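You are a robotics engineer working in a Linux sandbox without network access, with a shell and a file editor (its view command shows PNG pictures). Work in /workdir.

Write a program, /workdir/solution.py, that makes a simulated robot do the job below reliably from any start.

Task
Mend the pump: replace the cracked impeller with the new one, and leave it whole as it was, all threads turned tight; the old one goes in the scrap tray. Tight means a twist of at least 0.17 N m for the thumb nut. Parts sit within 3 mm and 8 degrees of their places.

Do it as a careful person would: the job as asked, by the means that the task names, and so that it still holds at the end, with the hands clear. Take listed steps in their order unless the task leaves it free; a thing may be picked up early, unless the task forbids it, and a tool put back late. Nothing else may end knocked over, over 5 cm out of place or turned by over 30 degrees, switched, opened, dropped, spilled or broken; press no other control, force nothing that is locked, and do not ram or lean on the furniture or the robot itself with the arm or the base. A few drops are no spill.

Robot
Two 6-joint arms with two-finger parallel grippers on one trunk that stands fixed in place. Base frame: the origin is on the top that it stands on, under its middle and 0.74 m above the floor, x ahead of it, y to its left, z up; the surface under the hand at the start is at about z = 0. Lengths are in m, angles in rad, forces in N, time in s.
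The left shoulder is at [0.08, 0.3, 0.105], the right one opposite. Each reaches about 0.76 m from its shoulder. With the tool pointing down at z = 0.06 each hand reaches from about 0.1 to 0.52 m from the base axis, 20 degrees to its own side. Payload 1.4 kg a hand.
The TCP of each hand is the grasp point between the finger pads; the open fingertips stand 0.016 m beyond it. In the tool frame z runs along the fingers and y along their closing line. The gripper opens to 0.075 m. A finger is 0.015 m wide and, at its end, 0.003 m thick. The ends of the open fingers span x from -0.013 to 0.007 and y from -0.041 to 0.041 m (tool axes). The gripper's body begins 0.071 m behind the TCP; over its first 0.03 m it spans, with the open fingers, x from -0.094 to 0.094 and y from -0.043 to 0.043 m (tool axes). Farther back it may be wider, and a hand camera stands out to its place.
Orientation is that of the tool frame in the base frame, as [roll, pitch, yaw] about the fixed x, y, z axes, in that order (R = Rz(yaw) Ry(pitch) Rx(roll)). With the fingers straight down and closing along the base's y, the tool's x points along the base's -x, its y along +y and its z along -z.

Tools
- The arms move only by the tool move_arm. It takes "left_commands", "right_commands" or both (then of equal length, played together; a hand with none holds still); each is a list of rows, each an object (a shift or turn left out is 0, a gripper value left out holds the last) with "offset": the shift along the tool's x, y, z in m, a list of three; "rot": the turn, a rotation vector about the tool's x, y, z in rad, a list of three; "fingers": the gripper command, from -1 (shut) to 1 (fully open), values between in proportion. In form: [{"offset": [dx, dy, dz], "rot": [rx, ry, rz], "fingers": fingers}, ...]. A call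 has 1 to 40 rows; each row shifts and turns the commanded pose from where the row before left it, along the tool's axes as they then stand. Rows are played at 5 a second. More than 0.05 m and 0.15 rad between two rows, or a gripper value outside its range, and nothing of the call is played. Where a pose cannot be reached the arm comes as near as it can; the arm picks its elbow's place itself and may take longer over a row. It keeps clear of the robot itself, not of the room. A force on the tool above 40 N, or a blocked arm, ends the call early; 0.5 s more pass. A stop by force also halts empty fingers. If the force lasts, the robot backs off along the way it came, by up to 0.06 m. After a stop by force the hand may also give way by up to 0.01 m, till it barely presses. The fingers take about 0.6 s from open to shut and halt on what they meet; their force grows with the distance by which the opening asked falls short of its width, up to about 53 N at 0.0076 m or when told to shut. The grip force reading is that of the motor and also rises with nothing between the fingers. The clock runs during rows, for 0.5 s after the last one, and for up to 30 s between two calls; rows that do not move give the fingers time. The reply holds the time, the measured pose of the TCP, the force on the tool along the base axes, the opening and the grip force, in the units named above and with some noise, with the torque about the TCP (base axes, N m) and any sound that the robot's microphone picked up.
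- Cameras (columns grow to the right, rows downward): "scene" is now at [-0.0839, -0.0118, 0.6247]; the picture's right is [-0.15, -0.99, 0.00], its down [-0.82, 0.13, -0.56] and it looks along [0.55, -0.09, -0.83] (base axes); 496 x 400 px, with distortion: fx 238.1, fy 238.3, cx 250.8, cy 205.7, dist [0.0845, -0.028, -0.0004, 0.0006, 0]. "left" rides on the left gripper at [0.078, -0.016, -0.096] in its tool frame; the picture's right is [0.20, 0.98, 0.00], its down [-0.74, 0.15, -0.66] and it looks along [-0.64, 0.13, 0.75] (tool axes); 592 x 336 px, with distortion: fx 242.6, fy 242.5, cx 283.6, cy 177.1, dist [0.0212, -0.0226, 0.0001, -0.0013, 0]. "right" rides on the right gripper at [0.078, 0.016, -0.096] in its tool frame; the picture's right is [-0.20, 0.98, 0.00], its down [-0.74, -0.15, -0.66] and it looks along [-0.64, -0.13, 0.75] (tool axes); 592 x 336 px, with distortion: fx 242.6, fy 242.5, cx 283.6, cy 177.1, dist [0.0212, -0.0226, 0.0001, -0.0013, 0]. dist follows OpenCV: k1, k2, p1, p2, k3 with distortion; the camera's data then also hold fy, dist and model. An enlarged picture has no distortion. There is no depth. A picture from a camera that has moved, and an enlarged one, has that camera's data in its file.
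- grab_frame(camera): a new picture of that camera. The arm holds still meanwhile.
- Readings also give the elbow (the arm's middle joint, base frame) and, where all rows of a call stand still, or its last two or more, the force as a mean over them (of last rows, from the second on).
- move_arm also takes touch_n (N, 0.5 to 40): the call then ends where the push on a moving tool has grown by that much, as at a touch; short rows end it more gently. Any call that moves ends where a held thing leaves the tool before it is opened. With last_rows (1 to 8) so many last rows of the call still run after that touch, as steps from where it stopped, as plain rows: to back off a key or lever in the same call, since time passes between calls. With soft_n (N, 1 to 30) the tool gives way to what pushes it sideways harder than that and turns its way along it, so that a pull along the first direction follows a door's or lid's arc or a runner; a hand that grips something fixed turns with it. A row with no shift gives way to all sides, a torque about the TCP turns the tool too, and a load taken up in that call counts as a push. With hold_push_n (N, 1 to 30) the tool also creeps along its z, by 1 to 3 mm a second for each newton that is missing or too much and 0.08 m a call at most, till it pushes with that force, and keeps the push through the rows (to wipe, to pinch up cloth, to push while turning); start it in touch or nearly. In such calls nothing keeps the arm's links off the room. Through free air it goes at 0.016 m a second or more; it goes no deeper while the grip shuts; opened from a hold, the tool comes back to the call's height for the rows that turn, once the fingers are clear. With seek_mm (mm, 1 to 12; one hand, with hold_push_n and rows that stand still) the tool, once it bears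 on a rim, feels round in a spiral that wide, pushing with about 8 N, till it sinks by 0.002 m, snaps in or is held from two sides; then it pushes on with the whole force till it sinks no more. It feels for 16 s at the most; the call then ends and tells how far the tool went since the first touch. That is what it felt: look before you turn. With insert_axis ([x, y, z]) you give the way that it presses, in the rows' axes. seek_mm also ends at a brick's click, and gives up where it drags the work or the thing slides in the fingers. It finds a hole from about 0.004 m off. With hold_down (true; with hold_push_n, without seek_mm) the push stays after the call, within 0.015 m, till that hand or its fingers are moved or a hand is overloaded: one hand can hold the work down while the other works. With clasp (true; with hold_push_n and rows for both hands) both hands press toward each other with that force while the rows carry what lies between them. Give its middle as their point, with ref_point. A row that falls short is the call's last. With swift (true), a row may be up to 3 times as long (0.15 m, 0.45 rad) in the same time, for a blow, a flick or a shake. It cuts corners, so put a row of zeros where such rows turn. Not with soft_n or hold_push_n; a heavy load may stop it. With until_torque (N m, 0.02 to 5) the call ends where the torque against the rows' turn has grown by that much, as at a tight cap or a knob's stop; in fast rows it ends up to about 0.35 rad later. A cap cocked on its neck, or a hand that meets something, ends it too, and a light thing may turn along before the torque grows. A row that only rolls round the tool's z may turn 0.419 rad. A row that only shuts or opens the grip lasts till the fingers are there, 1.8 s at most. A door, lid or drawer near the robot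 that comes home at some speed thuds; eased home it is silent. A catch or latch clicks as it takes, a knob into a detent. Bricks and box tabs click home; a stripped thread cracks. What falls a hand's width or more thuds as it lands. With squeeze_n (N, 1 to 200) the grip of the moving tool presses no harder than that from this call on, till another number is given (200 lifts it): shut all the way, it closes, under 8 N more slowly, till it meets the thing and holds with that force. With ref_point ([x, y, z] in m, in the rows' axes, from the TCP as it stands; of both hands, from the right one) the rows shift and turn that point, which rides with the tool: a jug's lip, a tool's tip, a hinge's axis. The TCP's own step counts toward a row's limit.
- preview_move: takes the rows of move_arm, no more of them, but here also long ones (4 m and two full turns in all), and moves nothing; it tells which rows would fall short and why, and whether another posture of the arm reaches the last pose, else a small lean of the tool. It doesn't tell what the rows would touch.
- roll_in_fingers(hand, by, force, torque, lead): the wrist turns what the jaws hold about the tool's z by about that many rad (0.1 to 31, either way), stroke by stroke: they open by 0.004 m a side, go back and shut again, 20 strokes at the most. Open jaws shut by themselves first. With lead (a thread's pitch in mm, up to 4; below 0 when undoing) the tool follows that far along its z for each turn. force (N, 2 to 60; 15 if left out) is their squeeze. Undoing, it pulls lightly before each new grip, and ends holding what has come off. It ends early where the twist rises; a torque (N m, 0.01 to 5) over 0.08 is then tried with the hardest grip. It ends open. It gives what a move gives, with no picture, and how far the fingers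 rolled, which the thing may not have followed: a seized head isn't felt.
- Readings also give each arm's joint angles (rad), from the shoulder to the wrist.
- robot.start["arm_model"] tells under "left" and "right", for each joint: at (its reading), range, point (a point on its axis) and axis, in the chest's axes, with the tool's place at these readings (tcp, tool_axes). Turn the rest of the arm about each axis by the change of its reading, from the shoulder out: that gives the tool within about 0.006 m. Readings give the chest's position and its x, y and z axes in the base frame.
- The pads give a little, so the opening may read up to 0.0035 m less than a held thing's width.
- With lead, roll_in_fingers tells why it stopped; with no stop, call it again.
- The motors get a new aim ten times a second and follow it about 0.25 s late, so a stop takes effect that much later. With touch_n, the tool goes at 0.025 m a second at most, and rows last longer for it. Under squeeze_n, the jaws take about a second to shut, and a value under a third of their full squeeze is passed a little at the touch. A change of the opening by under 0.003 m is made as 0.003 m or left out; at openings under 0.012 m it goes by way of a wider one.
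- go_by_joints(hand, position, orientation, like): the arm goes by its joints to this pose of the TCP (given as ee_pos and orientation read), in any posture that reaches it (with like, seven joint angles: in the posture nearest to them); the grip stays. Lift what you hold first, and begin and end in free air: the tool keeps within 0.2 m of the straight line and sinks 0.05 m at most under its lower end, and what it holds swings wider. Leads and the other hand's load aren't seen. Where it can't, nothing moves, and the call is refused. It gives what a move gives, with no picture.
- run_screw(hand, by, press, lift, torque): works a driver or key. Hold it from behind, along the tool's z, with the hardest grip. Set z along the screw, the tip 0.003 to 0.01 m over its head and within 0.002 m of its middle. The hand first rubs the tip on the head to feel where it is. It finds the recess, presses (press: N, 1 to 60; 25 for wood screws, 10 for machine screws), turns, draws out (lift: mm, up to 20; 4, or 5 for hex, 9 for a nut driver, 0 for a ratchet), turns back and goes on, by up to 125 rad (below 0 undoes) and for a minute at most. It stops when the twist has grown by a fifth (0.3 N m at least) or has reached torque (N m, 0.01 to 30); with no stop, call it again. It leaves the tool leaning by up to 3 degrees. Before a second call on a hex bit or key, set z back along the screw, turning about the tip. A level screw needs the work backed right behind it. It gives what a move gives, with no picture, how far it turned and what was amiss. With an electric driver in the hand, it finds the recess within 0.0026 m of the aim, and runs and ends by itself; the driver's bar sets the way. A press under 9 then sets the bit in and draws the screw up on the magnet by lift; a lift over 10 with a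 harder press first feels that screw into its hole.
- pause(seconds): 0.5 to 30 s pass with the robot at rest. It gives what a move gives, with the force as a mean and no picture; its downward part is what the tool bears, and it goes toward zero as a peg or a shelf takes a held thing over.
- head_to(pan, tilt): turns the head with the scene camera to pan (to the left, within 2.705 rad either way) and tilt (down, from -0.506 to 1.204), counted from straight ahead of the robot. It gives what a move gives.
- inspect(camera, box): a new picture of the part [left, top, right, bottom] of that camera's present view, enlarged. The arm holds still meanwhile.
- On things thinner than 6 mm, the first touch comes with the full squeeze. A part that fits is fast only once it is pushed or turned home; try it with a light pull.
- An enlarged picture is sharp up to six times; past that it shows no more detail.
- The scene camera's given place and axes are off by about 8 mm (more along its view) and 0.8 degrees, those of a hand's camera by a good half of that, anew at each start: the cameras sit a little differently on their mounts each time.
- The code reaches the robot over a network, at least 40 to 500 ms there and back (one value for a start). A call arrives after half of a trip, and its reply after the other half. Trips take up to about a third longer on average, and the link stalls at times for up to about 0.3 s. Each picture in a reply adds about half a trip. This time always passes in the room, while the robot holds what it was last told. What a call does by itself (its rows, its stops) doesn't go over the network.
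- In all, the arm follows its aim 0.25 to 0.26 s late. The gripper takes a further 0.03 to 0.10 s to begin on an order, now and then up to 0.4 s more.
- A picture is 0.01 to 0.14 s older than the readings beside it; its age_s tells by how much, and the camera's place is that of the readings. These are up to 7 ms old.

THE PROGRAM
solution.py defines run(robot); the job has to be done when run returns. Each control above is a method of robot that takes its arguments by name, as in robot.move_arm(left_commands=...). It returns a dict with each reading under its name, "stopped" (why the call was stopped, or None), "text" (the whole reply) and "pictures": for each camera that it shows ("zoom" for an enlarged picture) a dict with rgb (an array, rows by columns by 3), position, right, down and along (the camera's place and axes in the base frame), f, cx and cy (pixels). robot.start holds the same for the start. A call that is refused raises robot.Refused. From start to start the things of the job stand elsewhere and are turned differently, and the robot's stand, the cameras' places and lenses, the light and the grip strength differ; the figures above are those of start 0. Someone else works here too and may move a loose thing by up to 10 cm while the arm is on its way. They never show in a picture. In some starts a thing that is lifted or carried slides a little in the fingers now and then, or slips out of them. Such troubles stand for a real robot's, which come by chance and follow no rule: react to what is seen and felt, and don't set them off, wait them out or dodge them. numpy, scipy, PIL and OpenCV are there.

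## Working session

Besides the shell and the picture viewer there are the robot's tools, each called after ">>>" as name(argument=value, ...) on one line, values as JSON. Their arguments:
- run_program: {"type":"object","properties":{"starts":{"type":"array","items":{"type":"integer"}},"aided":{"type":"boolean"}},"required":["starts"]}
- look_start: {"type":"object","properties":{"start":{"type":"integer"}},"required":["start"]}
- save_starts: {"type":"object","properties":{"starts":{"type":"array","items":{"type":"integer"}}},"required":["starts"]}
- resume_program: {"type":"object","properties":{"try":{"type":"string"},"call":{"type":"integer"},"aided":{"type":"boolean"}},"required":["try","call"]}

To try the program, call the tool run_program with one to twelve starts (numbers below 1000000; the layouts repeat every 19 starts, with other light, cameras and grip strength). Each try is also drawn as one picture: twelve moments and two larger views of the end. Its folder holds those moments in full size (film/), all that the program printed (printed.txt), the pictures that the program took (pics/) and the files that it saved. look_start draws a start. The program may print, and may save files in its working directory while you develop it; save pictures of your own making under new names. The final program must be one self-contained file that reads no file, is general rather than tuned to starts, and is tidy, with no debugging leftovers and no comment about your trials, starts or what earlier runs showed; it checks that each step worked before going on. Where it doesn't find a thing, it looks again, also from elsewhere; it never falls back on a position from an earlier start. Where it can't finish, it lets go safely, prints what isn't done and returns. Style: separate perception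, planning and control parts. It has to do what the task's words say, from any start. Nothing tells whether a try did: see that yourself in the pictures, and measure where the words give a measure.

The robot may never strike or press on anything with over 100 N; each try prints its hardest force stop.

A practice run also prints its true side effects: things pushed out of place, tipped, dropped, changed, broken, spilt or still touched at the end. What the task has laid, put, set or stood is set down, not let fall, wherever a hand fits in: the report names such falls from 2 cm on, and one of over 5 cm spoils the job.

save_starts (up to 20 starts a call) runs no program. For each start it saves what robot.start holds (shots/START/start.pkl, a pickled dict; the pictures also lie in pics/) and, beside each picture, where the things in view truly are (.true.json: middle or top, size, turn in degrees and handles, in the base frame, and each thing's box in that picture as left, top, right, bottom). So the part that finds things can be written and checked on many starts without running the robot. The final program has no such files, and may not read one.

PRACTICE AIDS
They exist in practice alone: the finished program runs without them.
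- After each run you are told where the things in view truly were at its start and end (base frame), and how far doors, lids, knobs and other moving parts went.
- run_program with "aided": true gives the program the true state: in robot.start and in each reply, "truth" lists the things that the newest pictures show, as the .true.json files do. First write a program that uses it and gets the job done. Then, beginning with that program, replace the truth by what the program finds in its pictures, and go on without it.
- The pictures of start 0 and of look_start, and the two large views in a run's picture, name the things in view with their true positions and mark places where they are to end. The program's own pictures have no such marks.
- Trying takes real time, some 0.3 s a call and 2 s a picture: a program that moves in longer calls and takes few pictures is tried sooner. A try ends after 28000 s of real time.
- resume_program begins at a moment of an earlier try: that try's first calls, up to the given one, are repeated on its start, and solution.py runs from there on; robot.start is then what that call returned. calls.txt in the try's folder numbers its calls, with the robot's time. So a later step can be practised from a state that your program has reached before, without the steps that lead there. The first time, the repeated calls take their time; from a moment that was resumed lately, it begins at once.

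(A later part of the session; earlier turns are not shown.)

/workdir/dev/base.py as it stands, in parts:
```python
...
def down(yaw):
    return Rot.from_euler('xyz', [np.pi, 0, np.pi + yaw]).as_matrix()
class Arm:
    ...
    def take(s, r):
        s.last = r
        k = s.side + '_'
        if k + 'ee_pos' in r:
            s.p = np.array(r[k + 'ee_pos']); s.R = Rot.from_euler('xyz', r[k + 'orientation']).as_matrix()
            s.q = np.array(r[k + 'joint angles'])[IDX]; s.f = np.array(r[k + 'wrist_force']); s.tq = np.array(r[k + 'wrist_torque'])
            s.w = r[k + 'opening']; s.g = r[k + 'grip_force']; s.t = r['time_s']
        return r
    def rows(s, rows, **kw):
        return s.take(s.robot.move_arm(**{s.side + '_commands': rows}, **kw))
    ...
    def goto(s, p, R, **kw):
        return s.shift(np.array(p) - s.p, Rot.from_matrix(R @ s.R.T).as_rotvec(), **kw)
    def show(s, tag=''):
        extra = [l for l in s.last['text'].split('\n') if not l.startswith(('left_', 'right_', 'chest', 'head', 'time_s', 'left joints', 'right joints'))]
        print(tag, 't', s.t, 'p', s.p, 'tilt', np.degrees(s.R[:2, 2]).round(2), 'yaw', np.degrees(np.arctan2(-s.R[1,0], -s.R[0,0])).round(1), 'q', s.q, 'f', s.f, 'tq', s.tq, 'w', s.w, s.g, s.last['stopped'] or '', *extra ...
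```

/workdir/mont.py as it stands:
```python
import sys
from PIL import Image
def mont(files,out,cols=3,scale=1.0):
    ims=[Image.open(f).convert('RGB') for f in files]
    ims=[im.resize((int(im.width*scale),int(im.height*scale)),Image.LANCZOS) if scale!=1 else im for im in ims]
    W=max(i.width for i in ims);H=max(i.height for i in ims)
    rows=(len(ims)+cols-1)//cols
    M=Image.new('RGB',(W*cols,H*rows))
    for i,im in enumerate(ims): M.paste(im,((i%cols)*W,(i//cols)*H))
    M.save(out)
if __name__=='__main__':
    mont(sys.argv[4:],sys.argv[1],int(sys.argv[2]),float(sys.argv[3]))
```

```bash
cd /workdir; d=$(ls -d runs/* | tail -1); cat $d/printed.txt | cut -c1-260; python mont.py /tmp/a.png 3 1 $(ls $d/pics/*.png | tail -6)
```

```text
 t 0.0 p [ 0.3961 -0.2952  0.1246] tilt [-1.09  0.44] yaw -0.1 q [0.009 0.445 1.285 1.431 1.564 0.01 ] f [-0.1  0.  -0.2] tq [-0.01  0.02  0.02] w 0.075 0.1 
zero t 1.0 p [ 0.3961 -0.2953  0.1246] tilt [-1.09  0.44] yaw -0.1 q [0.009 0.445 1.285 1.431 1.564 0.01 ] f [ 0.6 -0.5  0.4] tq [-0.02  0.02  0.02] w 0.075 0.1 
zero t 2.0 p [ 0.3961 -0.2953  0.1246] tilt [-1.09  0.44] yaw -0.1 q [0.009 0.445 1.285 1.431 1.564 0.01 ] f [ 0.2  1.2 -0.4] tq [ 0.01 -0.01 -0.03] w 0.075 0.1 
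go t 4.2 p [ 0.2848 -0.1992  0.1406] tilt [-0.15  0.36] yaw 39.4 q [ 0.457  0.065  1.696  1.381  1.564 -0.23 ] f [2.  0.6 0.3] tq [ 0.08  0.01 -0.03] w 0.075 0.1 
go t 5.2 p [ 0.277  -0.2011  0.1401] tilt [-0.19 -0.13] yaw 40.1 q [ 0.469  0.037  1.73   1.379  1.571 -0.23 ] f [0.8 0.2 0.9] tq [ 0.02  0.01 -0.01] w 0.075 0.1 
step 0 1 t 6.2 p [ 0.2771 -0.2011  0.14  ] tilt [-0.1  -0.06] yaw 40.1 q [ 0.469  0.037  1.73   1.379  1.571 -0.23 ] f [1.2 0.3 0.8] tq [-0.01  0.04 -0.01] w 0.075 0.1 
step 0 1 t 7.2 p [ 0.2777 -0.2008  0.1397] tilt [ 0.02 -0.02] yaw 40.1 q [ 0.469  0.037  1.73   1.375  1.571 -0.23 ] f [0.8 0.8 0.5] tq [ 0.04  0.04 -0.01] w 0.075 0.0 
step 0 1 t 8.2 p [ 0.2776 -0.2004  0.1397] tilt [ 0.02 -0.03] yaw 40.2 q [ 0.471  0.037  1.73   1.375  1.571 -0.23 ] f [ 0.4 -0.9  0.8] tq [-0.02  0.03  0.03] w 0.075 0.2 
step 0 1 t 9.2 p [ 0.2777 -0.2004  0.1397] tilt [ 0.02 -0.03] yaw 40.2 q [ 0.471  0.038  1.728  1.375  1.571 -0.23 ] f [-0.6 -0.4 -0.2] tq [ 0.02  0.   -0.04] w 0.075 0.0 
step 0 1 t 10.3 p [ 0.2779 -0.2008  0.1397] tilt [ 0.02 -0.03] yaw 40.2 q [ 0.469  0.038  1.728  1.375  1.571 -0.232] f [-1.   0.1 -0.6] tq [-0.01  0.05 -0.01] w 0.075 0.0 
step 0 1 t 11.3 p [ 0.2782 -0.2009  0.1393] tilt [-0.07 -0.1 ] yaw 40.3 q [ 0.469  0.04   1.728  1.375  1.571 -0.234] f [-1.9 -0.6  0.1] tq [-0.01  0.05 -0.02] w 0.075 0.1 
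step 0 -1 t 12.3 p [ 0.2781 -0.2005  0.1393] tilt [-0.11 -0.05] yaw 40.4 q [ 0.471  0.04   1.728  1.374  1.571 -0.234] f [-0.6 -0.9 -0.4] tq [ 0.05  0.03 -0.04] w 0.075 0.0 
step 0 -1 t 13.3 p [ 0.278  -0.2005  0.1393] tilt [-0.11 -0.05] yaw 40.4 q [ 0.471  0.04   1.728  1.375  1.571 -0.234] f [-0.1 -0.6  0.1] tq [0.04 0.01 0.  ] w 0.075 0.0 
step 0 -1 t 14.3 p [ 0.2779 -0.2004  0.1393] tilt [-0.11 -0.05] yaw 40.4 q [ 0.471  0.038  1.728  1.375  1.571 -0.234] f [ 0.1 -0.3  0.2] tq [-0.01  0.06 -0.02] w 0.075 0.0 
step 0 -1 t 15.4 p [ 0.2777 -0.2002  0.1396] tilt [-0.1  -0.06] yaw 40.5 q [ 0.473  0.038  1.73   1.374  1.571 -0.234] f [1.5 0.4 0.3] tq [0.02 0.04 0.04] w 0.075 0.0 
step 0 -1 t 16.4 p [ 0.2776 -0.2002  0.1397] tilt [-0.11 -0.05] yaw 40.6 q [ 0.473  0.038  1.73   1.375  1.571 -0.234] f [1.2 0.3 0.2] tq [0.02 0.01 0.01] w 0.075 0.1 
step 0 -1 t 17.4 p [ 0.2773 -0.1999  0.1397] tilt [-0.02  0.03] yaw 40.6 q [ 0.475  0.038  1.73   1.375  1.571 -0.234] f [ 0.9 -0.3  0.6] tq [0.04 0.03 0.  ] w 0.075 0.1 
step 1 1 t 18.4 p [ 0.2773 -0.1999  0.1397] tilt [-0.11 -0.05] yaw 40.6 q [ 0.475  0.038  1.73   1.375  1.571 -0.234] f [1.5 0.8 0.4] tq [0.03 0.05 0.02] w 0.075 0.1 
step 1 1 t 19.4 p [ 0.2768 -0.1987  0.1396] tilt [-0.07 -0.09] yaw 40.7 q [ 0.48   0.038  1.73   1.375  1.571 -0.23 ] f [ 1.5 -0.2  0.3] tq [-0.01  0.01 -0.01] w 0.075 0.1 
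step 1 1 t 20.4 p [ 0.2766 -0.1983  0.1396] tilt [ 0.02 -0.02] yaw 40.7 q [ 0.482  0.038  1.73   1.374  1.571 -0.229] f [ 0.7 -0.6  1.3] tq [ 0.    0.04 -0.02] w 0.075 0.0 
step 1 1 t 21.4 p [ 0.2762 -0.1979  0.1396] tilt [-0.07 -0.09] yaw 40.7 q [ 0.483  0.038  1.73   1.375  1.571 -0.227] f [-0.3 -0.5 -0.8] tq [ 0.03 -0.01 -0.01] w 0.075 0.2 
step 1 1 t 22.4 p [ 0.2755 -0.1967  0.1397] tilt [-0.07 -0.09] yaw 40.7 q [ 0.489  0.038  1.73   1.375  1.571 -0.222] f [ 0.   0.  -0.7] tq [0.   0.02 0.01] w 0.075 0.0 
step 1 1 t 23.5 p [ 0.2754 -0.1959  0.1396] tilt [ 0.02 -0.02] yaw 40.7 q [ 0.49   0.038  1.73   1.375  1.571 -0.22 ] f [ 0.7 -0.5 -0.1] tq [0.03 0.01 0.06] w 0.075 0.0 
step 1 -1 t 24.5 p [ 0.2754 -0.1959  0.1396] tilt [ 0.02 -0.02] yaw 40.7 q [ 0.49   0.038  1.73   1.374  1.571 -0.22 ] f [ 0.9 -0.9  0.2] tq [ 0.01 -0.01  0.03] w 0.075 0.0 
step 1 -1 t 25.5 p [ 0.2755 -0.1961  0.1396] tilt [ 0.02 -0.02] yaw 40.7 q [ 0.49   0.038  1.73   1.374  1.571 -0.22 ] f [0.9 0.7 0. ] tq [0.02 0.02 0.01] w 0.075 0.1 
step 1 -1 t 26.5 p [ 0.2756 -0.1964  0.1396] tilt [ 0.02 -0.03] yaw 40.6 q [ 0.489  0.038  1.73   1.374  1.573 -0.22 ] f [1.3 0.8 1.4] tq [ 0.01  0.01 -0.01] w 0.075 0.1 
step 1 -1 t 27.5 p [ 0.2756 -0.1971  0.1391] tilt [-0.07 -0.1 ] yaw 40.5 q [ 0.487  0.038  1.731  1.374  1.573 -0.22 ] f [1.3 1.  0.8] tq [ 0.04  0.02 -0.01] w 0.075 0.0 
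step 1 -1 t 28.5 p [ 0.2756 -0.1971  0.1391] tilt [-0.07 -0.1 ] yaw 40.5 q [ 0.487  0.038  1.731  1.374  1.573 -0.22 ] f [2.3 1.  0. ] tq [ 0.    0.03 -0.02] w 0.075 0.2 
step 1 -1 t 29.5 p [ 0.2758 -0.1974  0.1391] tilt [-0.07 -0.1 ] yaw 40.5 q [ 0.485  0.038  1.731  1.374  1.573 -0.222] f [0.6 1.8 0.7] tq [ 0.03  0.04 -0.01] w 0.075 0.0 
step 2 1 t 30.5 p [ 0.2757 -0.1976  0.1384] tilt [-0.11 -0.14] yaw 40.5 q [ 0.485  0.038  1.735  1.372  1.573 -0.223] f [1.  0.6 1. ] tq [ 0.01  0.04 -0.03] w 0.075 0.0 
step 2 1 t 31.5 p [ 0.2752 -0.1979  0.1365] tilt [-0.2  -0.21] yaw 40.5 q [ 0.483  0.037  1.742  1.367  1.573 -0.223] f [0.6 0.8 1.6] tq [ 0.02  0.   -0.07] w 0.075 0.0 
step 2 1 t 32.5 p [ 0.2752 -0.198   0.1365] tilt [-0.2  -0.21] yaw 40.5 q [ 0.483  0.037  1.742  1.367  1.573 -0.223] f [2.  2.3 1.3] tq [ 0.01 -0.01  0.01] w 0.075 0.1 
step 2 1 t 33.6 p [ 0.275  -0.1984  0.1352] tilt [-0.33 -0.23] yaw 40.5 q [ 0.483  0.037  1.749  1.363  1.573 -0.223] f [1.7 2.4 1.1] tq [ 0.03  0.02 -0.03] w 0.075 0.0 
step 2 1 t 34.6 p [ 0.2749 -0.1988  0.1337] tilt [-0.33 -0.23] yaw 40.5 q [ 0.483  0.037  1.756  1.356  1.573 -0.223] f [0.7 0.3 0.8] tq [0.02 0.06 0.  ] w 0.075 0.0 
step 2 1 t 35.6 p [ 0.2744 -0.1989  0.1323] tilt [-0.33 -0.23] yaw 40.5 q [ 0.483  0.035  1.763  1.351  1.573 -0.225] f [1.2 1.6 0.5] tq [ 0.03  0.04 -0.03] w 0.075 0.0 
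step 2 -1 t 36.6 p [ 0.2744 -0.1989  0.1323] tilt [-0.33 -0.23] yaw 40.5 q [ 0.483  0.035  1.763  1.351  1.573 -0.223] f [1.3 1.1 0.8] tq [-0.01  0.01 -0.05] w 0.075 0.0 
step 2 -1 t 37.6 p [ 0.2743 -0.199   0.1324] tilt [-0.41 -0.31] yaw 40.5 q [ 0.483  0.035  1.763  1.353  1.573 -0.225] f [ 0.3  0.9 -1.1] tq [ 0.02 -0.01 -0.04] w 0.075 0.1 
step 2 -1 t 38.6 p [ 0.2734 -0.199   0.1326] tilt [-0.49 -0.3 ] yaw 40.6 q [ 0.485  0.035  1.763  1.356  1.573 -0.223] f [-0.9 -0.1 -1.3] tq [0.03 0.01 0.02] w 0.075 0.0 
step 2 -1 t 39.8 p [ 0.273  -0.1998  0.133 ] tilt [-0.58 -0.38] yaw 40.5 q [ 0.482  0.035  1.761  1.36   1.573 -0.225] f [-0.8  0.2 -1.7] tq [ 0.03  0.03 -0.02] w 0.075 0.1 
step 2 -1 t 40.8 p [ 0.2735 -0.1995  0.134 ] tilt [-0.5 -0.3] yaw 40.5 q [ 0.482  0.035  1.758  1.361  1.573 -0.225] f [-0.3 -0.4 -1.9] tq [ 0.02  0.02 -0.01] w 0.075 0.0 
step 2 -1 t 41.8 p [ 0.2732 -0.1997  0.1357] tilt [-0.58 -0.38] yaw 40.5 q [ 0.483  0.035  1.751  1.368  1.573 -0.225] f [-0.9  0.1 -2.3] tq [0.03 0.   0.01] w 0.075 0.2 
go t 45.0 p [ 0.3295 -0.0516  0.1402] tilt [0.59 0.17] yaw 116.8 q [ 0.857  0.426  1.246  1.461  1.576 -1.18 ] f [-1.4 -2.6 -1.6] tq [ 0.01  0.   -0.04] w 0.075 0.0 
go t 46.0 p [ 0.3295 -0.0483  0.136 ] tilt [ 0.16 -0.11] yaw 117.6 q [ 0.864  0.442  1.241  1.461  1.574 -1.19 ] f [-1.7 -2.7 -0.6] tq [ 0.03  0.03 -0.04] w 0.075 0.1 
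go t 47.0 p [ 0.3306 -0.0471  0.1353] tilt [ 0.19 -0.16] yaw 117.7 q [ 0.864  0.449  1.234  1.461  1.574 -1.19 ] f [-1.  -1.4 -0.6] tq [ 0.    0.03 -0.04] w 0.075 0.0 
go t 52.6 p [ 0.3318 -0.0433  0.1294] tilt [-0.75 -0.26] yaw -30.2 q [0.646 0.478 1.215 1.463 1.567 1.175] f [2.5 2.9 0.9] tq [-0.02  0.02  0.01] w 0.075 0.2 
go t 53.7 p [ 0.3309 -0.0472  0.1355] tilt [-0.1   0.17] yaw -31.6 q [0.639 0.447 1.236 1.457 1.567 1.19 ] f [-0.2  0.8 -0.5] tq [0. 0. 0.] w 0.075 0.1 
go t 54.7 p [ 0.3294 -0.048   0.1349] tilt [-0.24  0.04] yaw -31.6 q [0.639 0.443 1.243 1.457 1.569 1.192] f [2.5 2.2 1. ] tq [0.03 0.04 0.  ] w 0.075 0.0 
```

View /tmp/a.png

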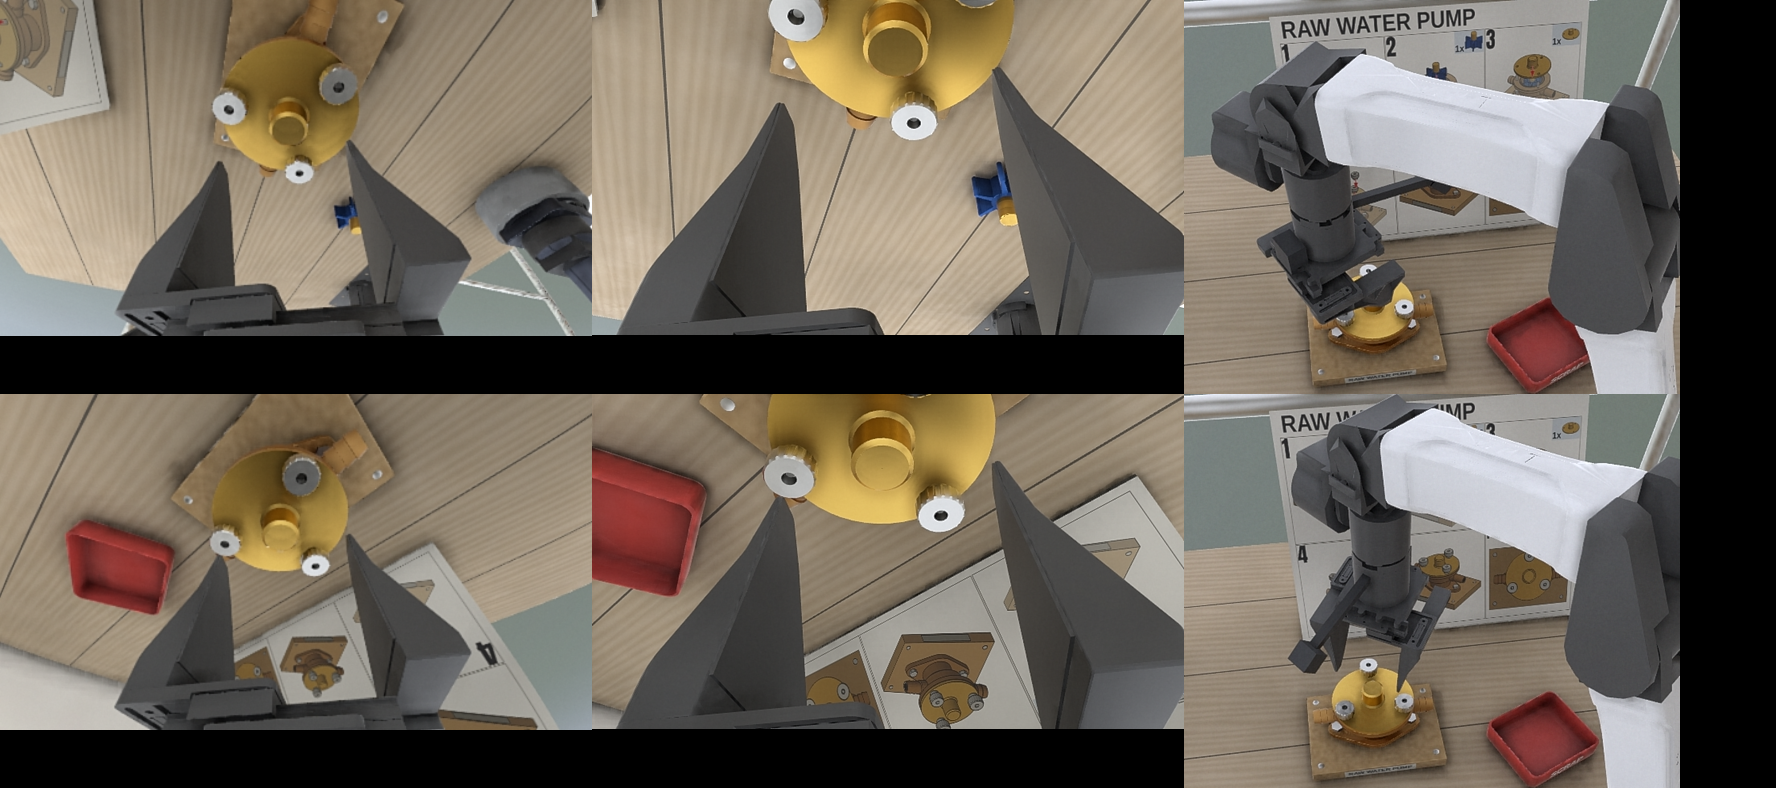

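```bash
cd /workdir
cat > /tmp/e.py <<'E'
def run(robot):
    a = Arm(robot, 'right'); b = Arm(robot, 'left')
    log=[]
    def snap(tag, cam, box=None):
        r = robot.grab_frame(camera=cam) if box is None else robot.inspect(camera=cam, box=box)
        pic = list(r['pictures'].values())[0]
        log.append(dict(tag=tag, pic=pic, p=a.p, R=a.R, q=a.q, w=a.w, lp=b.p, lR=b.R))
    a.goto([0.28,-0.2,0.14], down(0.7))
    for g in (1,0,-0.4,-1):
        a.rows([dict(fingers=g)]+[dict()]*4)
        snap('fing','right',[200,100,380,200])
    a.rows([dict(fingers=1)]+[dict()]*4)
    for yaw in (-1.2,-0.4,0.4,1.2,1.9):
        R=down(0.75+yaw)
        T=np.array([0.33,-0.048,0.128])+R[:,0]*0.02
        a.goto(T,R); a.goto(T,R)
        snap('full','right')
        snap('pump','right',[164,70,404,206])
    a.goto([0.27,-0.15,0.12], down(0.0)); a.goto([0.27,-0.15,0.12], down(0.0))
    snap('sc','scene',[240,110,340,220])
    a.goto([0.27,-0.15,0.12], down(1.57)); a.goto([0.27,-0.15,0.12], down(1.57))
    snap('sc','scene',[240,110,340,220])
    a.goto([0.27,-0.15,0.12], down(-1.2)); a.goto([0.27,-0.15,0.12], down(-1.2))
    snap('sc','scene',[240,110,340,220])
    pickle.dump(log,open('log.pkl','wb'))
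E
cat dev/base.py /tmp/e.py > solution.py
```

```text
(no output)
```

>>> run_program(starts=[0], aided=true)

```text
start 0: the program ran to its end; ended at 48 s after 39 calls; force stops 0; side effects: none; picture: runs/005_start0/film.png
truly, at the start (base frame, m): new impeller middle [0.19, 0.096, 0.019], turned 63.0 degrees; pump cover middle [0.33, -0.048, 0.085], turned -90.0 degrees; thumb nut middle [0.371, -0.048, 0.084], turned -90.0 degrees; thumb nut middle [0.309, -0.012, 0.084], turned -90.0 degrees; thumb nut middle [0.31, -0.084, 0.084], turned -90.0 degrees; scrap top [0.282, -0.261, 0.004], turned -67.0 degrees; scrap tray middle [0.282, -0.261, 0.014], turned -67.0 degrees; pump leaflet middle [0.601, -0.173, 0.133], turned -90.0 degrees
truly, at the end (base frame, m): new impeller middle [0.19, 0.096, 0.019], turned 63.0 degrees; pump cover middle [0.33, -0.048, 0.085], turned -90.0 degrees; thumb nut middle [0.371, -0.048, 0.084], turned -90.0 degrees; thumb nut middle [0.309, -0.012, 0.084], turned -90.0 degrees; thumb nut middle [0.31, -0.084, 0.084], turned -90.0 degrees; scrap top [0.282, -0.261, 0.004], turned -67.0 degrees; scrap tray middle [0.282, -0.261, 0.014], turned -67.0 degrees; pump leaflet middle [0.601, -0.173, 0.133], turned -90.0 degrees
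```

```bash
cd /workdir; d=$(ls -d runs/* | tail -1); ls $d $d/pics/*.png | tr '\n' ' '; python mont.py /tmp/a.png 3 1 $(ls $d/pics/*zoom.png)
```

```text
runs/005_start0/pics/000_left.png runs/005_start0/pics/000_right.png runs/005_start0/pics/000_scene.png runs/005_start0/pics/003_zoom.png runs/005_start0/pics/006_zoom.png runs/005_start0/pics/008_zoom.png runs/005_start0/pics/010_zoom.png runs/005_start0/pics/015_right.png runs/005_start0/pics/016_zoom.png runs/005_start0/pics/020_right.png runs/005_start0/pics/021_zoom.png runs/005_start0/pics/024_right.png runs/005_start0/pics/025_zoom.png runs/005_start0/pics/029_right.png runs/005_start0/pics/030_zoom.png runs/005_start0/pics/033_right.png runs/005_start0/pics/034_zoom.png runs/005_start0/pics/038_zoom.png runs/005_start0/pics/042_zoom.png runs/005_start0/pics/046_zoom.png  runs/005_start0: calls.txt film film.png log.pkl pics printed.txt solution.py 
```

View /tmp/a.png

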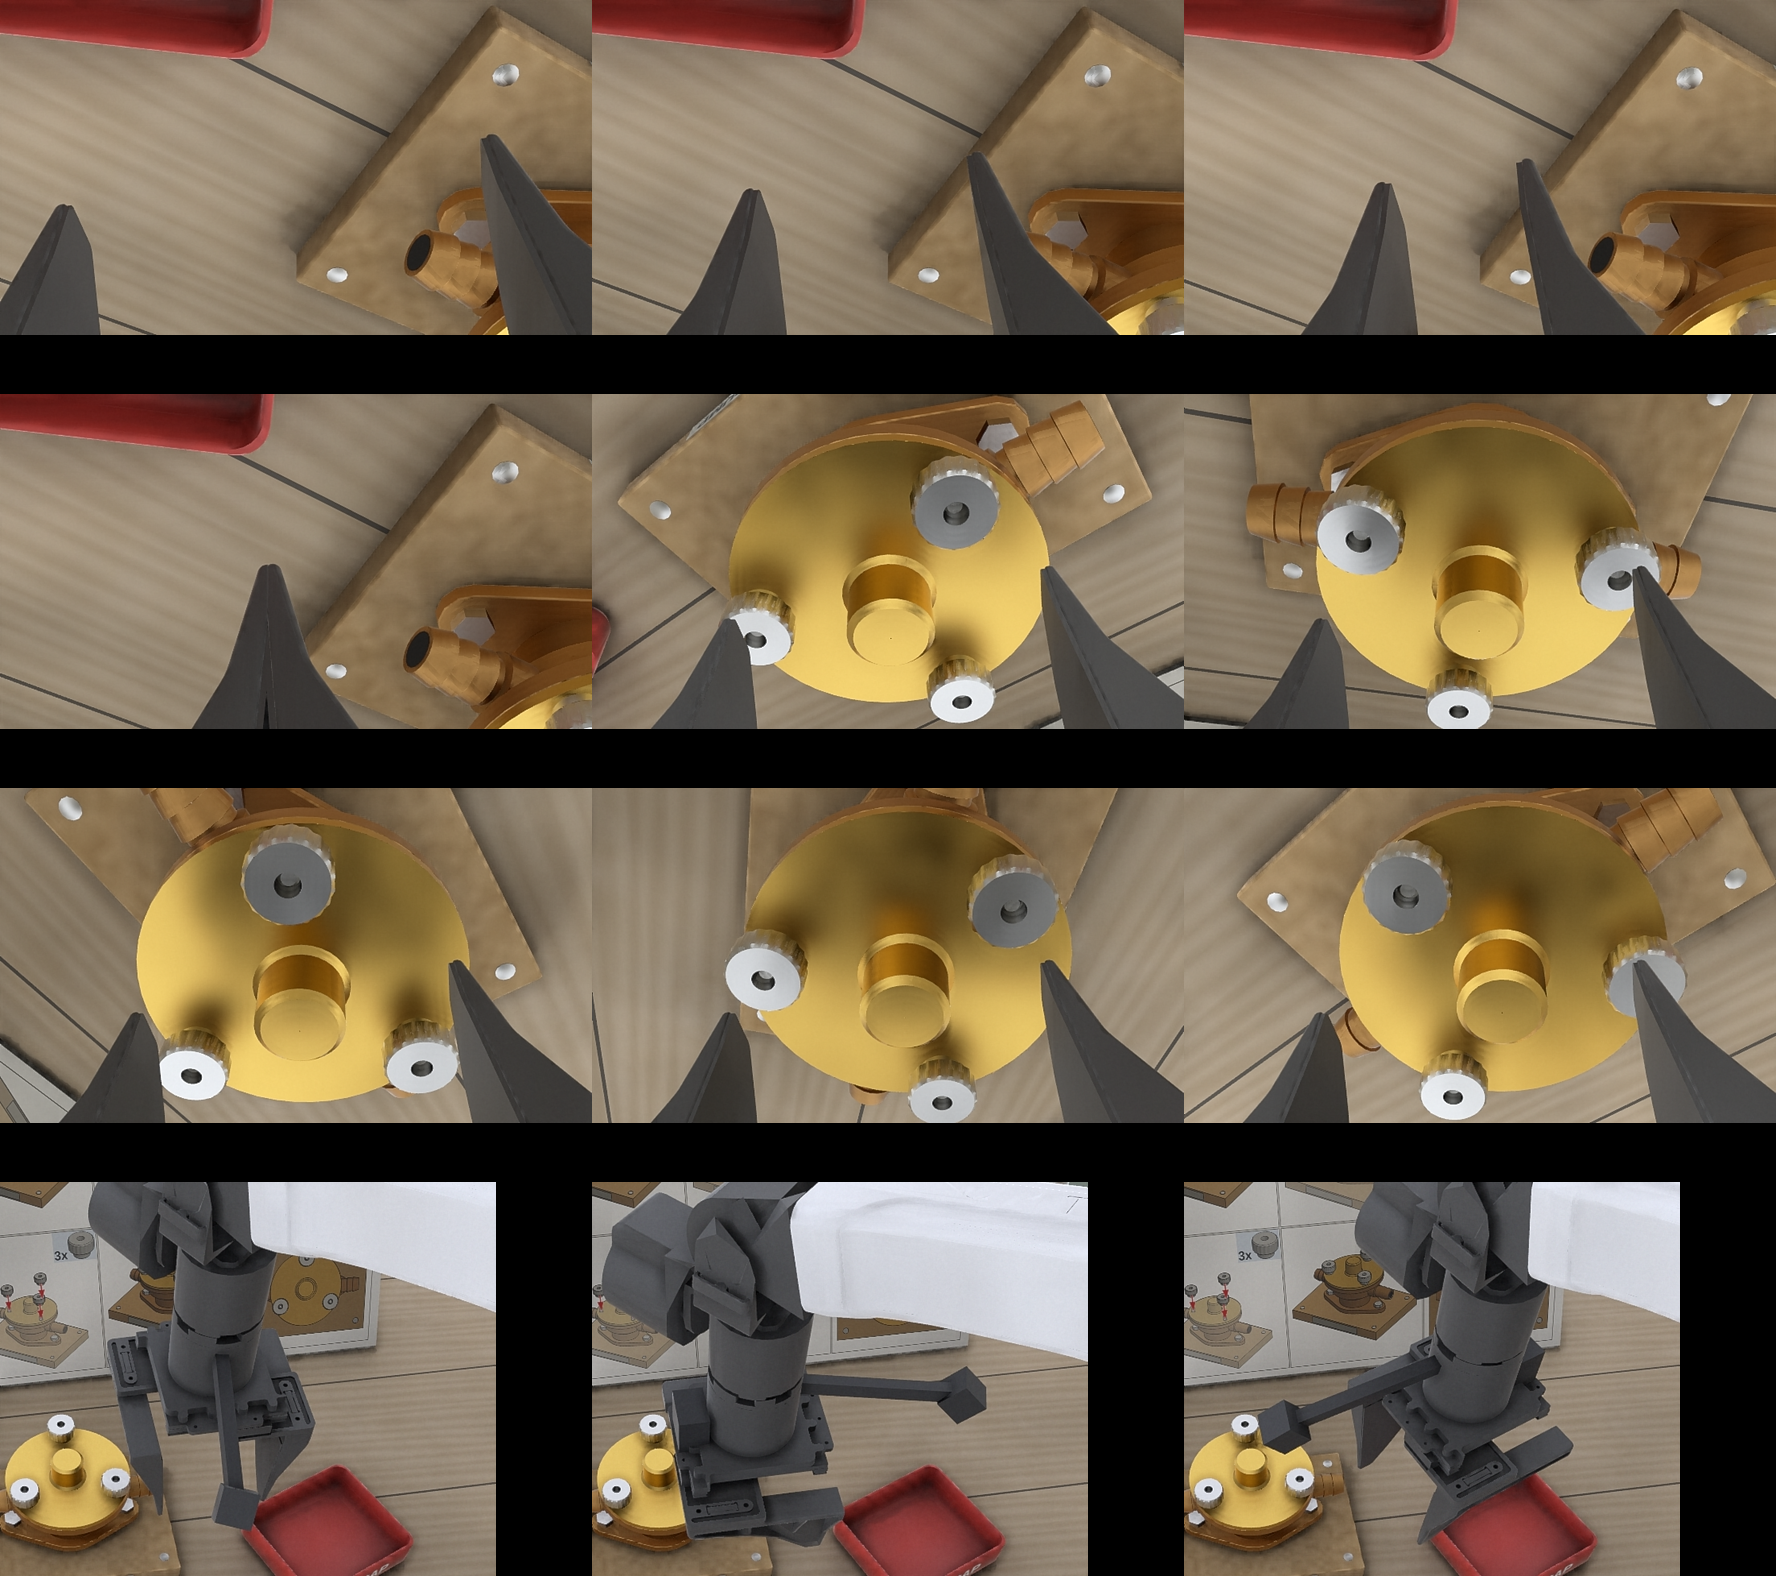

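```bash
cd /workdir; cat > /tmp/e.py <<'E'
def run(robot):
    a = Arm(robot, 'right')
    log=[]
    sc=robot.start['pictures']['scene']
    def proj(P):
        d=P-sc['position']; return np.array([sc['cx']+sc['f']*(d@sc['right'])/(d@sc['along']), sc['cy']+sc['f']*(d@sc['down'])/(d@sc['along'])])
    def snap(tag, cam, box=None):
        r = robot.grab_frame(camera=cam) if box is None else robot.inspect(camera=cam, box=box)
        pic = list(r['pictures'].values())[0]
        log.append(dict(tag=tag, pic=pic, p=a.p, R=a.R, q=a.q, w=a.w))
    P=np.array([0.22,0.0,0.33])
    v=sc['position']-P; v/=np.linalg.norm(v)
    z=np.array([0.4,1,0.0]); z-=v*(z@v); z/=np.linalg.norm(z)
    for name,y in (('side',v),('side2',-v),('front',np.cross(z,v))):
        R=np.c_[np.cross(y,z),y,z]
        try:
            a.take(robot.go_by_joints(hand='right',position=P.tolist(),orientation=Rot.from_matrix(R).as_euler('xyz').tolist()))
        except robot.Refused as e:
            print(name,e); continue
        a.rows([dict(fingers=-0.3 if name=='front' else -1)]+[dict()]*4)
        a.show(name)
        u=proj(a.p-a.R[:,2]*0.03)
        snap(name,'scene',[int(u[0]-41),int(u[1]-33),int(u[0]+41),int(u[1]+33)])
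    pickle.dump(log,open('log.pkl','wb'))
E
cat dev/base.py /tmp/e.py > solution.py
```

```text
(no output)
```

>>> run_program(starts=[0])

```text
start 0: the program ran to its end; ended at 4 s after 5 calls; force stops 0; side effects: none; picture: runs/006_start0/film.png
truly, at the start (base frame, m): new impeller middle [0.19, 0.096, 0.019], turned 63.0 degrees; pump cover middle [0.33, -0.048, 0.085], turned -90.0 degrees; thumb nut middle [0.371, -0.048, 0.084], turned -90.0 degrees; thumb nut middle [0.309, -0.012, 0.084], turned -90.0 degrees; thumb nut middle [0.31, -0.084, 0.084], turned -90.0 degrees; scrap top [0.282, -0.261, 0.004], turned -67.0 degrees; scrap tray middle [0.282, -0.261, 0.014], turned -67.0 degrees; pump leaflet middle [0.601, -0.173, 0.133], turned -90.0 degrees
truly, at the end (base frame, m): new impeller middle [0.19, 0.096, 0.019], turned 63.0 degrees; pump cover middle [0.33, -0.048, 0.085], turned -90.0 degrees; thumb nut middle [0.371, -0.048, 0.084], turned -90.0 degrees; thumb nut middle [0.309, -0.012, 0.084], turned -90.0 degrees; thumb nut middle [0.31, -0.084, 0.084], turned -90.0 degrees; scrap top [0.282, -0.261, 0.004], turned -67.0 degrees; scrap tray middle [0.282, -0.261, 0.014], turned -67.0 degrees
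side t 3.5 p [0.2227 0.0002 0.3311] tilt [ 9.96 55.09] yaw -22.1 q [ 0.665 -0.532  2.45  -0.63   0.866  0.979] f [ 0.7 -0.1  1.5] tq [ 0.04 -0.01  0.  ] w 0.0 33.7 
side2 it found no way there; nothing moved
front it found no way there; nothing moved
```

```bash
cd /workdir; d=$(ls -d runs/* | tail -1); python - <<E
import pickle,numpy as np,cv2
log=pickle.load(open('$d/log.pkl','rb'))
out=[]
for l in log:
    c=l['pic'];im=cv2.resize(c['rgb'][:,:,::-1],None,fx=2,fy=2,interpolation=cv2.INTER_CUBIC)
    im=np.clip((im/255.)**0.6*255,0,255).astype(np.uint8)
    def pr(P):
        d=P-c['position'];return (int(2*(c['cx']+c['f']*(d@c['right'])/(d@c['along']))),int(2*(c['cy']+c['f']*(d@c['down'])/(d@c['along']))))
    for zz in np.arange(-0.07,0.021,0.01):
        for xx in np.arange(-0.09,0.061,0.01):
            ax=0 if l['tag']!='front' else 1
            cv2.circle(im,pr(l['p']+l['R'][:,2]*zz+l['R'][:,ax]*xx),2 if abs(zz)+abs(xx)>1e-6 else 5,(0,0,255),-1)
    out.append(im)
cv2.imwrite('/tmp/a.png',np.hstack(out[:1]+out[-1:]))
E
```

```text
(no output)
```

View /tmp/a.png

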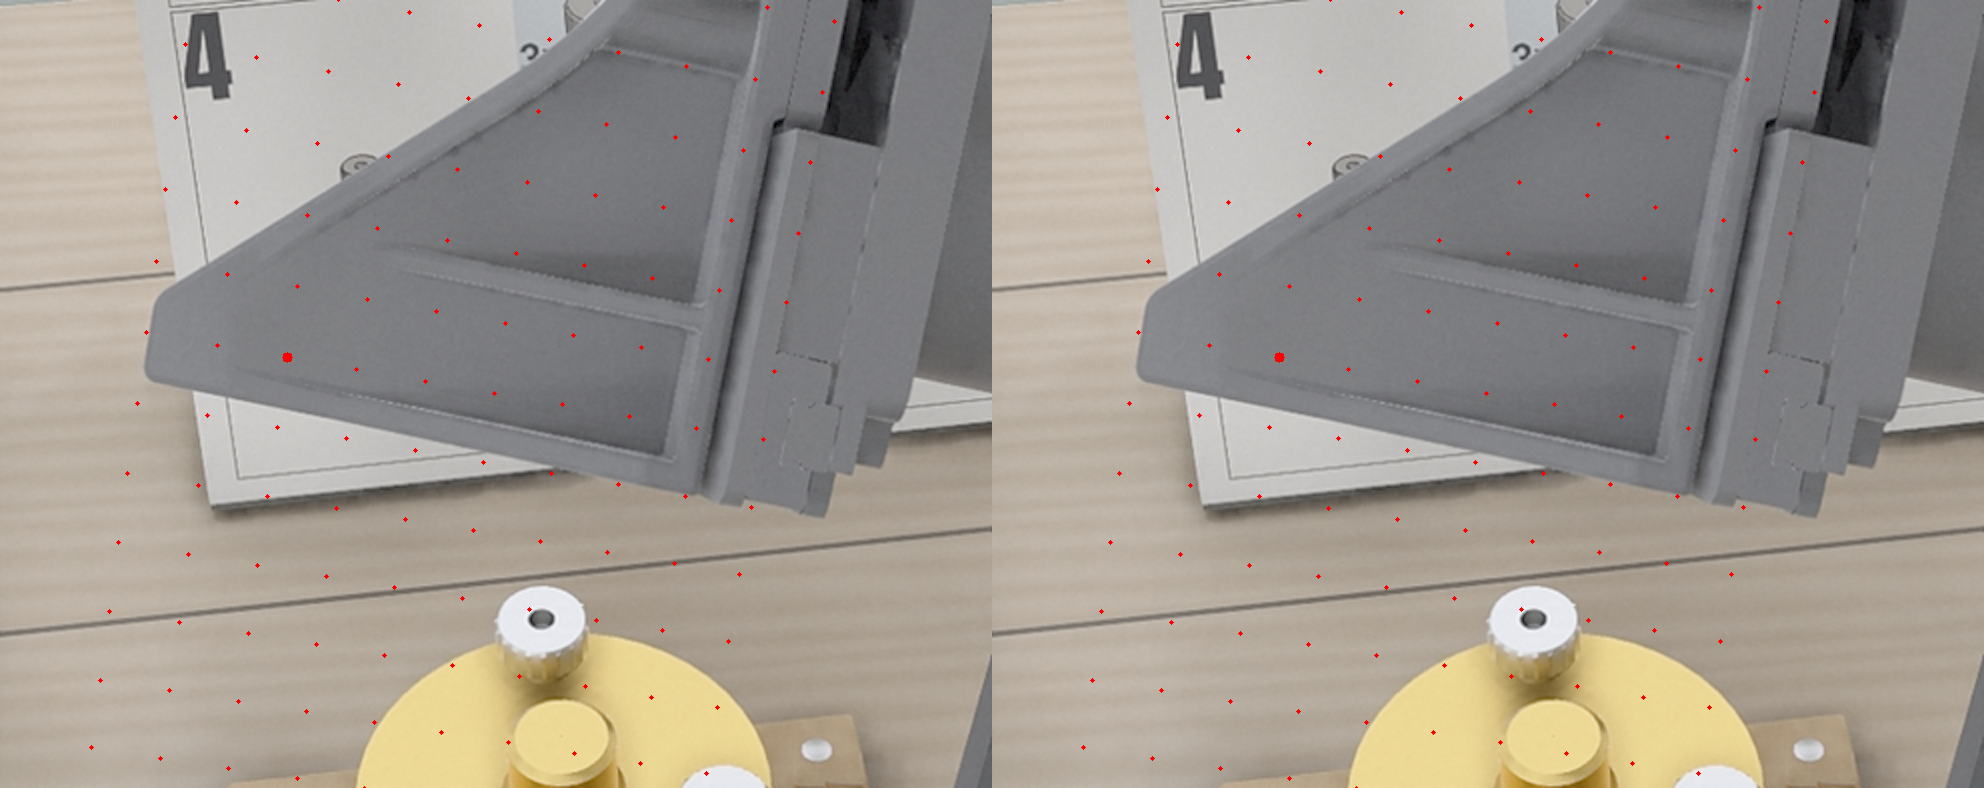

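```bash
cd /workdir
cat > dev/geo.py <<'E'
import numpy as np, cv2
from scipy.spatial.transform import Rotation as Rot
from scipy.optimize import least_squares
np.set_printoptions(precision=4, suppress=True, linewidth=160)

def pose(p=(0, 0, 0), R=None):
    T = np.eye(4)
    T[:3, 3] = p
    if R is not None:
        T[:3, :3] = R
    return T
def turn(v): return Rot.from_rotvec(v).as_matrix()
def inv(T): return pose(-T[:3, :3].T @ T[:3, 3], T[:3, :3].T)
def apply(T, P): return np.asarray(P) @ T[:3, :3].T + T[:3, 3]
def nudge(T, x): return T @ pose(x[:3], turn(x[3:]))

class View:
    def __init__(s, pic):
        rgb = pic['rgb']
        s.f, s.c = pic['f'], np.array([pic['cx'], pic['cy']])
        if 'dist' in pic:
            K = np.array([[s.f, 0, s.c[0]], [0, pic['fy'], s.c[1]], [0, 0, 1]])
            K2 = K.copy(); K2[1, 1] = s.f
            rgb = cv2.undistort(rgb, K, np.array(pic['dist'], float), None, K2)
        s.rgb = rgb
        R = Rot.from_matrix(np.c_[pic['right'], pic['down'], pic['along']]).as_matrix()
        s.T = pose(pic['position'], R)
        s.img = cv2.GaussianBlur(rgb.astype(np.float32), (0, 0), 0.8)
    def px(s, P): return s.c + s.f * P[..., :2] / P[..., 2:]
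    def ray(s, u):
        u = np.asarray(u, float)
        d = np.concatenate([(u - s.c) / s.f, np.ones(u.shape[:-1] + (1,))], -1)
        return d / np.linalg.norm(d, axis=-1, keepdims=True)

def show(v, sets, scale=2, box=None):
    im = cv2.resize(v.rgb[:, :, ::-1], None, fx=scale, fy=scale, interpolation=cv2.INTER_CUBIC)
    for U, col in sets:
        for u in U:
            if np.all(np.abs(u) < 5000):
                cv2.circle(im, (int(round(((u[0] + .5) * scale - .5) * 16)), int(round(((u[1] + .5) * scale - .5) * 16))), 14, col, -1, cv2.LINE_AA, 4)
    return im
def ring(x, y, z, r, n=60):
    a = np.arange(n) * 2 * np.pi / n
    return np.c_[x + r * np.cos(a), y + r * np.sin(a), np.full(n, z)]
E
python - <<'E'
import sys; sys.path.insert(0,'dev')
from geo import *
import pickle
log=pickle.load(open('runs/005_start0/log.pkl','rb'))
Tp=pose([0.33,-0.048,0])
NUT=[(0.041*np.cos(a),0.041*np.sin(a)) for a in np.radians([0,120,240])]
out=[]
for l in log:
    if l['tag']!='pump': continue
    v=View(l['pic']); T=inv(v.T)@Tp
    P=np.vstack([ring(0,0,.076,.05),ring(0,0,.097,.011,20)]+[ring(*n,.092,.011,20) for n in NUT])
    out.append(show(v,[(v.px(apply(T,P)),(0,0,255))],1))
    print(v.f,v.c,l['w'])
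out.append(out[0]*0)
cv2.imwrite('/tmp/a.png',np.vstack([np.hstack(out[:3]),np.hstack(out[3:6])]))
print([l['w'] for l in log])
E
```

```text
598.0 [294.4 263.2] 0.075
598.0 [294.4 263.2] 0.075
598.0 [294.4 263.2] 0.075
598.0 [294.4 263.2] 0.075
598.0 [294.4 263.2] 0.075
[0.075, 0.0381, 0.0231, 0.0, 0.075, 0.075, 0.075, 0.075, 0.075, 0.075, 0.075, 0.075, 0.075, 0.075, 0.075, 0.075, 0.075]
```

View /tmp/a.png

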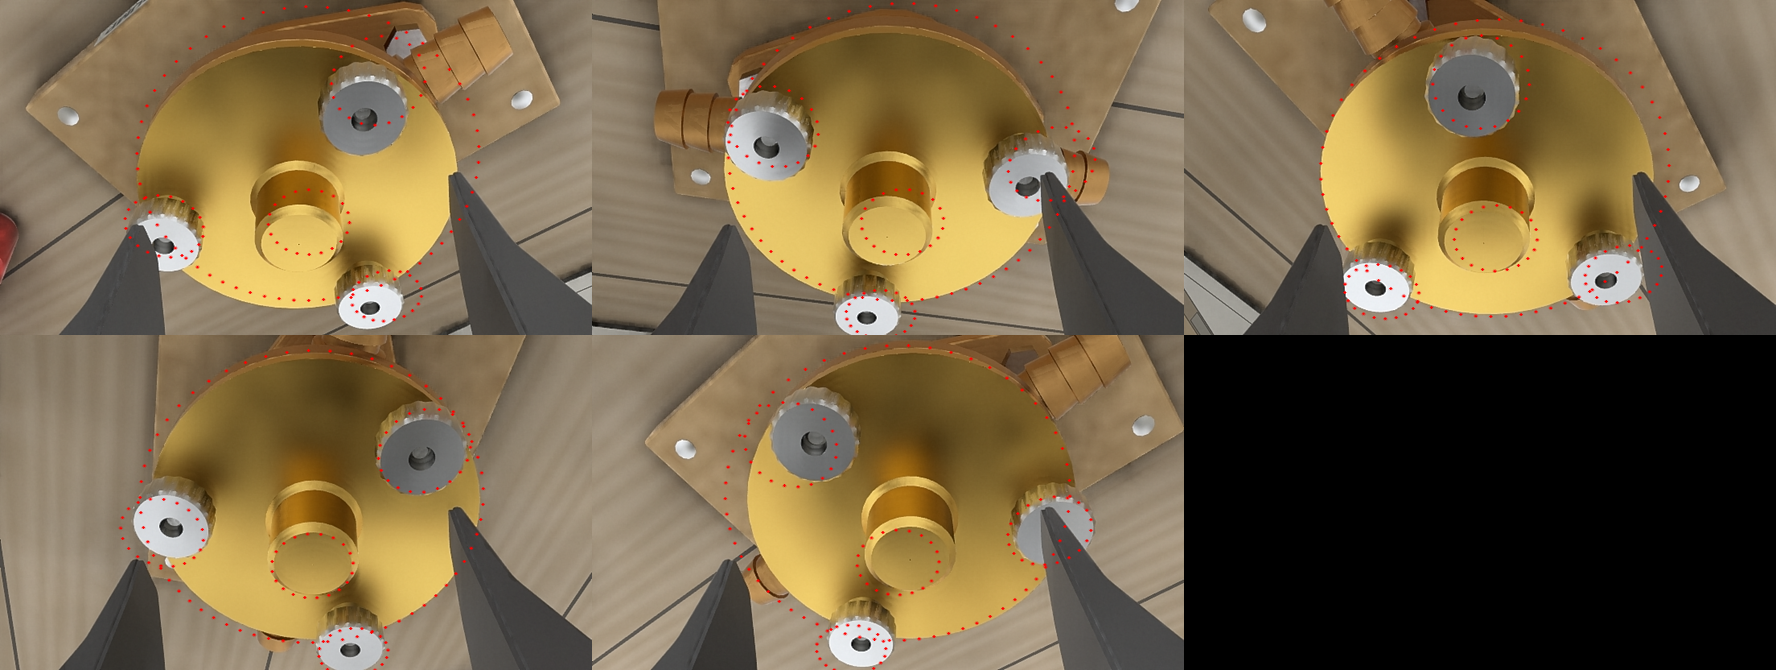

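```bash
cd /workdir; cat > dev/ba0.py <<'E'
import sys; sys.path.insert(0,'dev')
from geo import *
import pickle
log=[l for l in pickle.load(open('runs/005_start0/log.pkl','rb')) if l['tag']=='pump']
V=[View(l['pic']) for l in log]
Tp=pose([0.33,-0.048,0])
obs=[dict(h=[(364,119),(163,245),(370,308)],k=[(299,244)],s=[(68,116),(521,100)],c=[(27,107),(559,103)]),
dict(h=[(174,146),(435,186),(274,317)],k=[(295,237)],s=[(108,177)],c=[]),
dict(h=[(287,97),(191,288),(421,281)],k=[(299,243)],s=[(70,20),(505,184)],c=[(541,190)]),
dict(h=[(171,192),(421,124),(350,315)],k=[(311,225)],s=[],c=[]),
dict(h=[(222,108),(269,309)],k=[(318,224)],s=[(93,114),(551,90)],c=[(53,107),(591,93)])]
def pts(g):
    rn,zk,sx,sy,sz,cx,cy,cz=g
    return dict(h=np.array([(rn*np.cos(a),rn*np.sin(a),.092) for a in np.radians([0,120,240])]),k=np.array([[0,0,zk]]),
      s=np.array([(a*sx,b*sy,sz) for a in(1,-1) for b in(1,-1)]),c=np.array([(a*cx,b*cy,cz) for a in(1,-1) for b in(1,-1)]))
def res(x):
    P=pts(np.r_[0.041,x[:7]]);r=[]
    for i,(v,o) in enumerate(zip(V,obs)):
        T=nudge(inv(v.T)@Tp,x[7+6*i:13+6*i])
        for k in o:
            U=v.px(apply(T,P[k]))
            for u in o[k]:
                d=U-u; r+=list(d[np.argmin((d**2).sum(1))])
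        r+=list(x[7+6*i:13+6*i]*0.5)
    return np.array(r)
s=least_squares(res,np.r_[.097,.048,.068,.014,.06,.08,.014,np.zeros(30)],x_scale=0.01)
print(s.x[:7],np.abs(s.fun).max(),s.fun.std());print(s.x[7:].reshape(5,6))
pickle.dump([nudge(inv(v.T)@Tp,s.x[7+6*i:13+6*i]) for i,v in enumerate(V)],open('/tmp/T0.pkl','wb'))
E
python dev/ba0.py; python - <<'E'
import cv2,numpy as np
a=cv2.imread('/workdir/runs/005_start0/pics/016_zoom.png')
cv2.imwrite('/tmp/a.png',cv2.resize(a[20:335,100:500],None,fx=3.5,fy=3.5,interpolation=cv2.INTER_CUBIC))
E
```

```text
[0.0968 0.05   0.0731 0.0159 0.0615 0.0847 0.014 ] 2.798138769934127 0.4509126259670628
[[ 0.0048 -0.0087 -0.0056  0.005   0.0321 -0.0215]
 [ 0.0063 -0.002  -0.0055  0.0066  0.033  -0.0205]
 [ 0.0023  0.0037 -0.0054  0.0098  0.0376 -0.0218]
 [-0.0056  0.0052 -0.0072  0.0081  0.0476 -0.0183]
 [-0.0091 -0.0002 -0.0069  0.0016  0.0391 -0.0234]]
```

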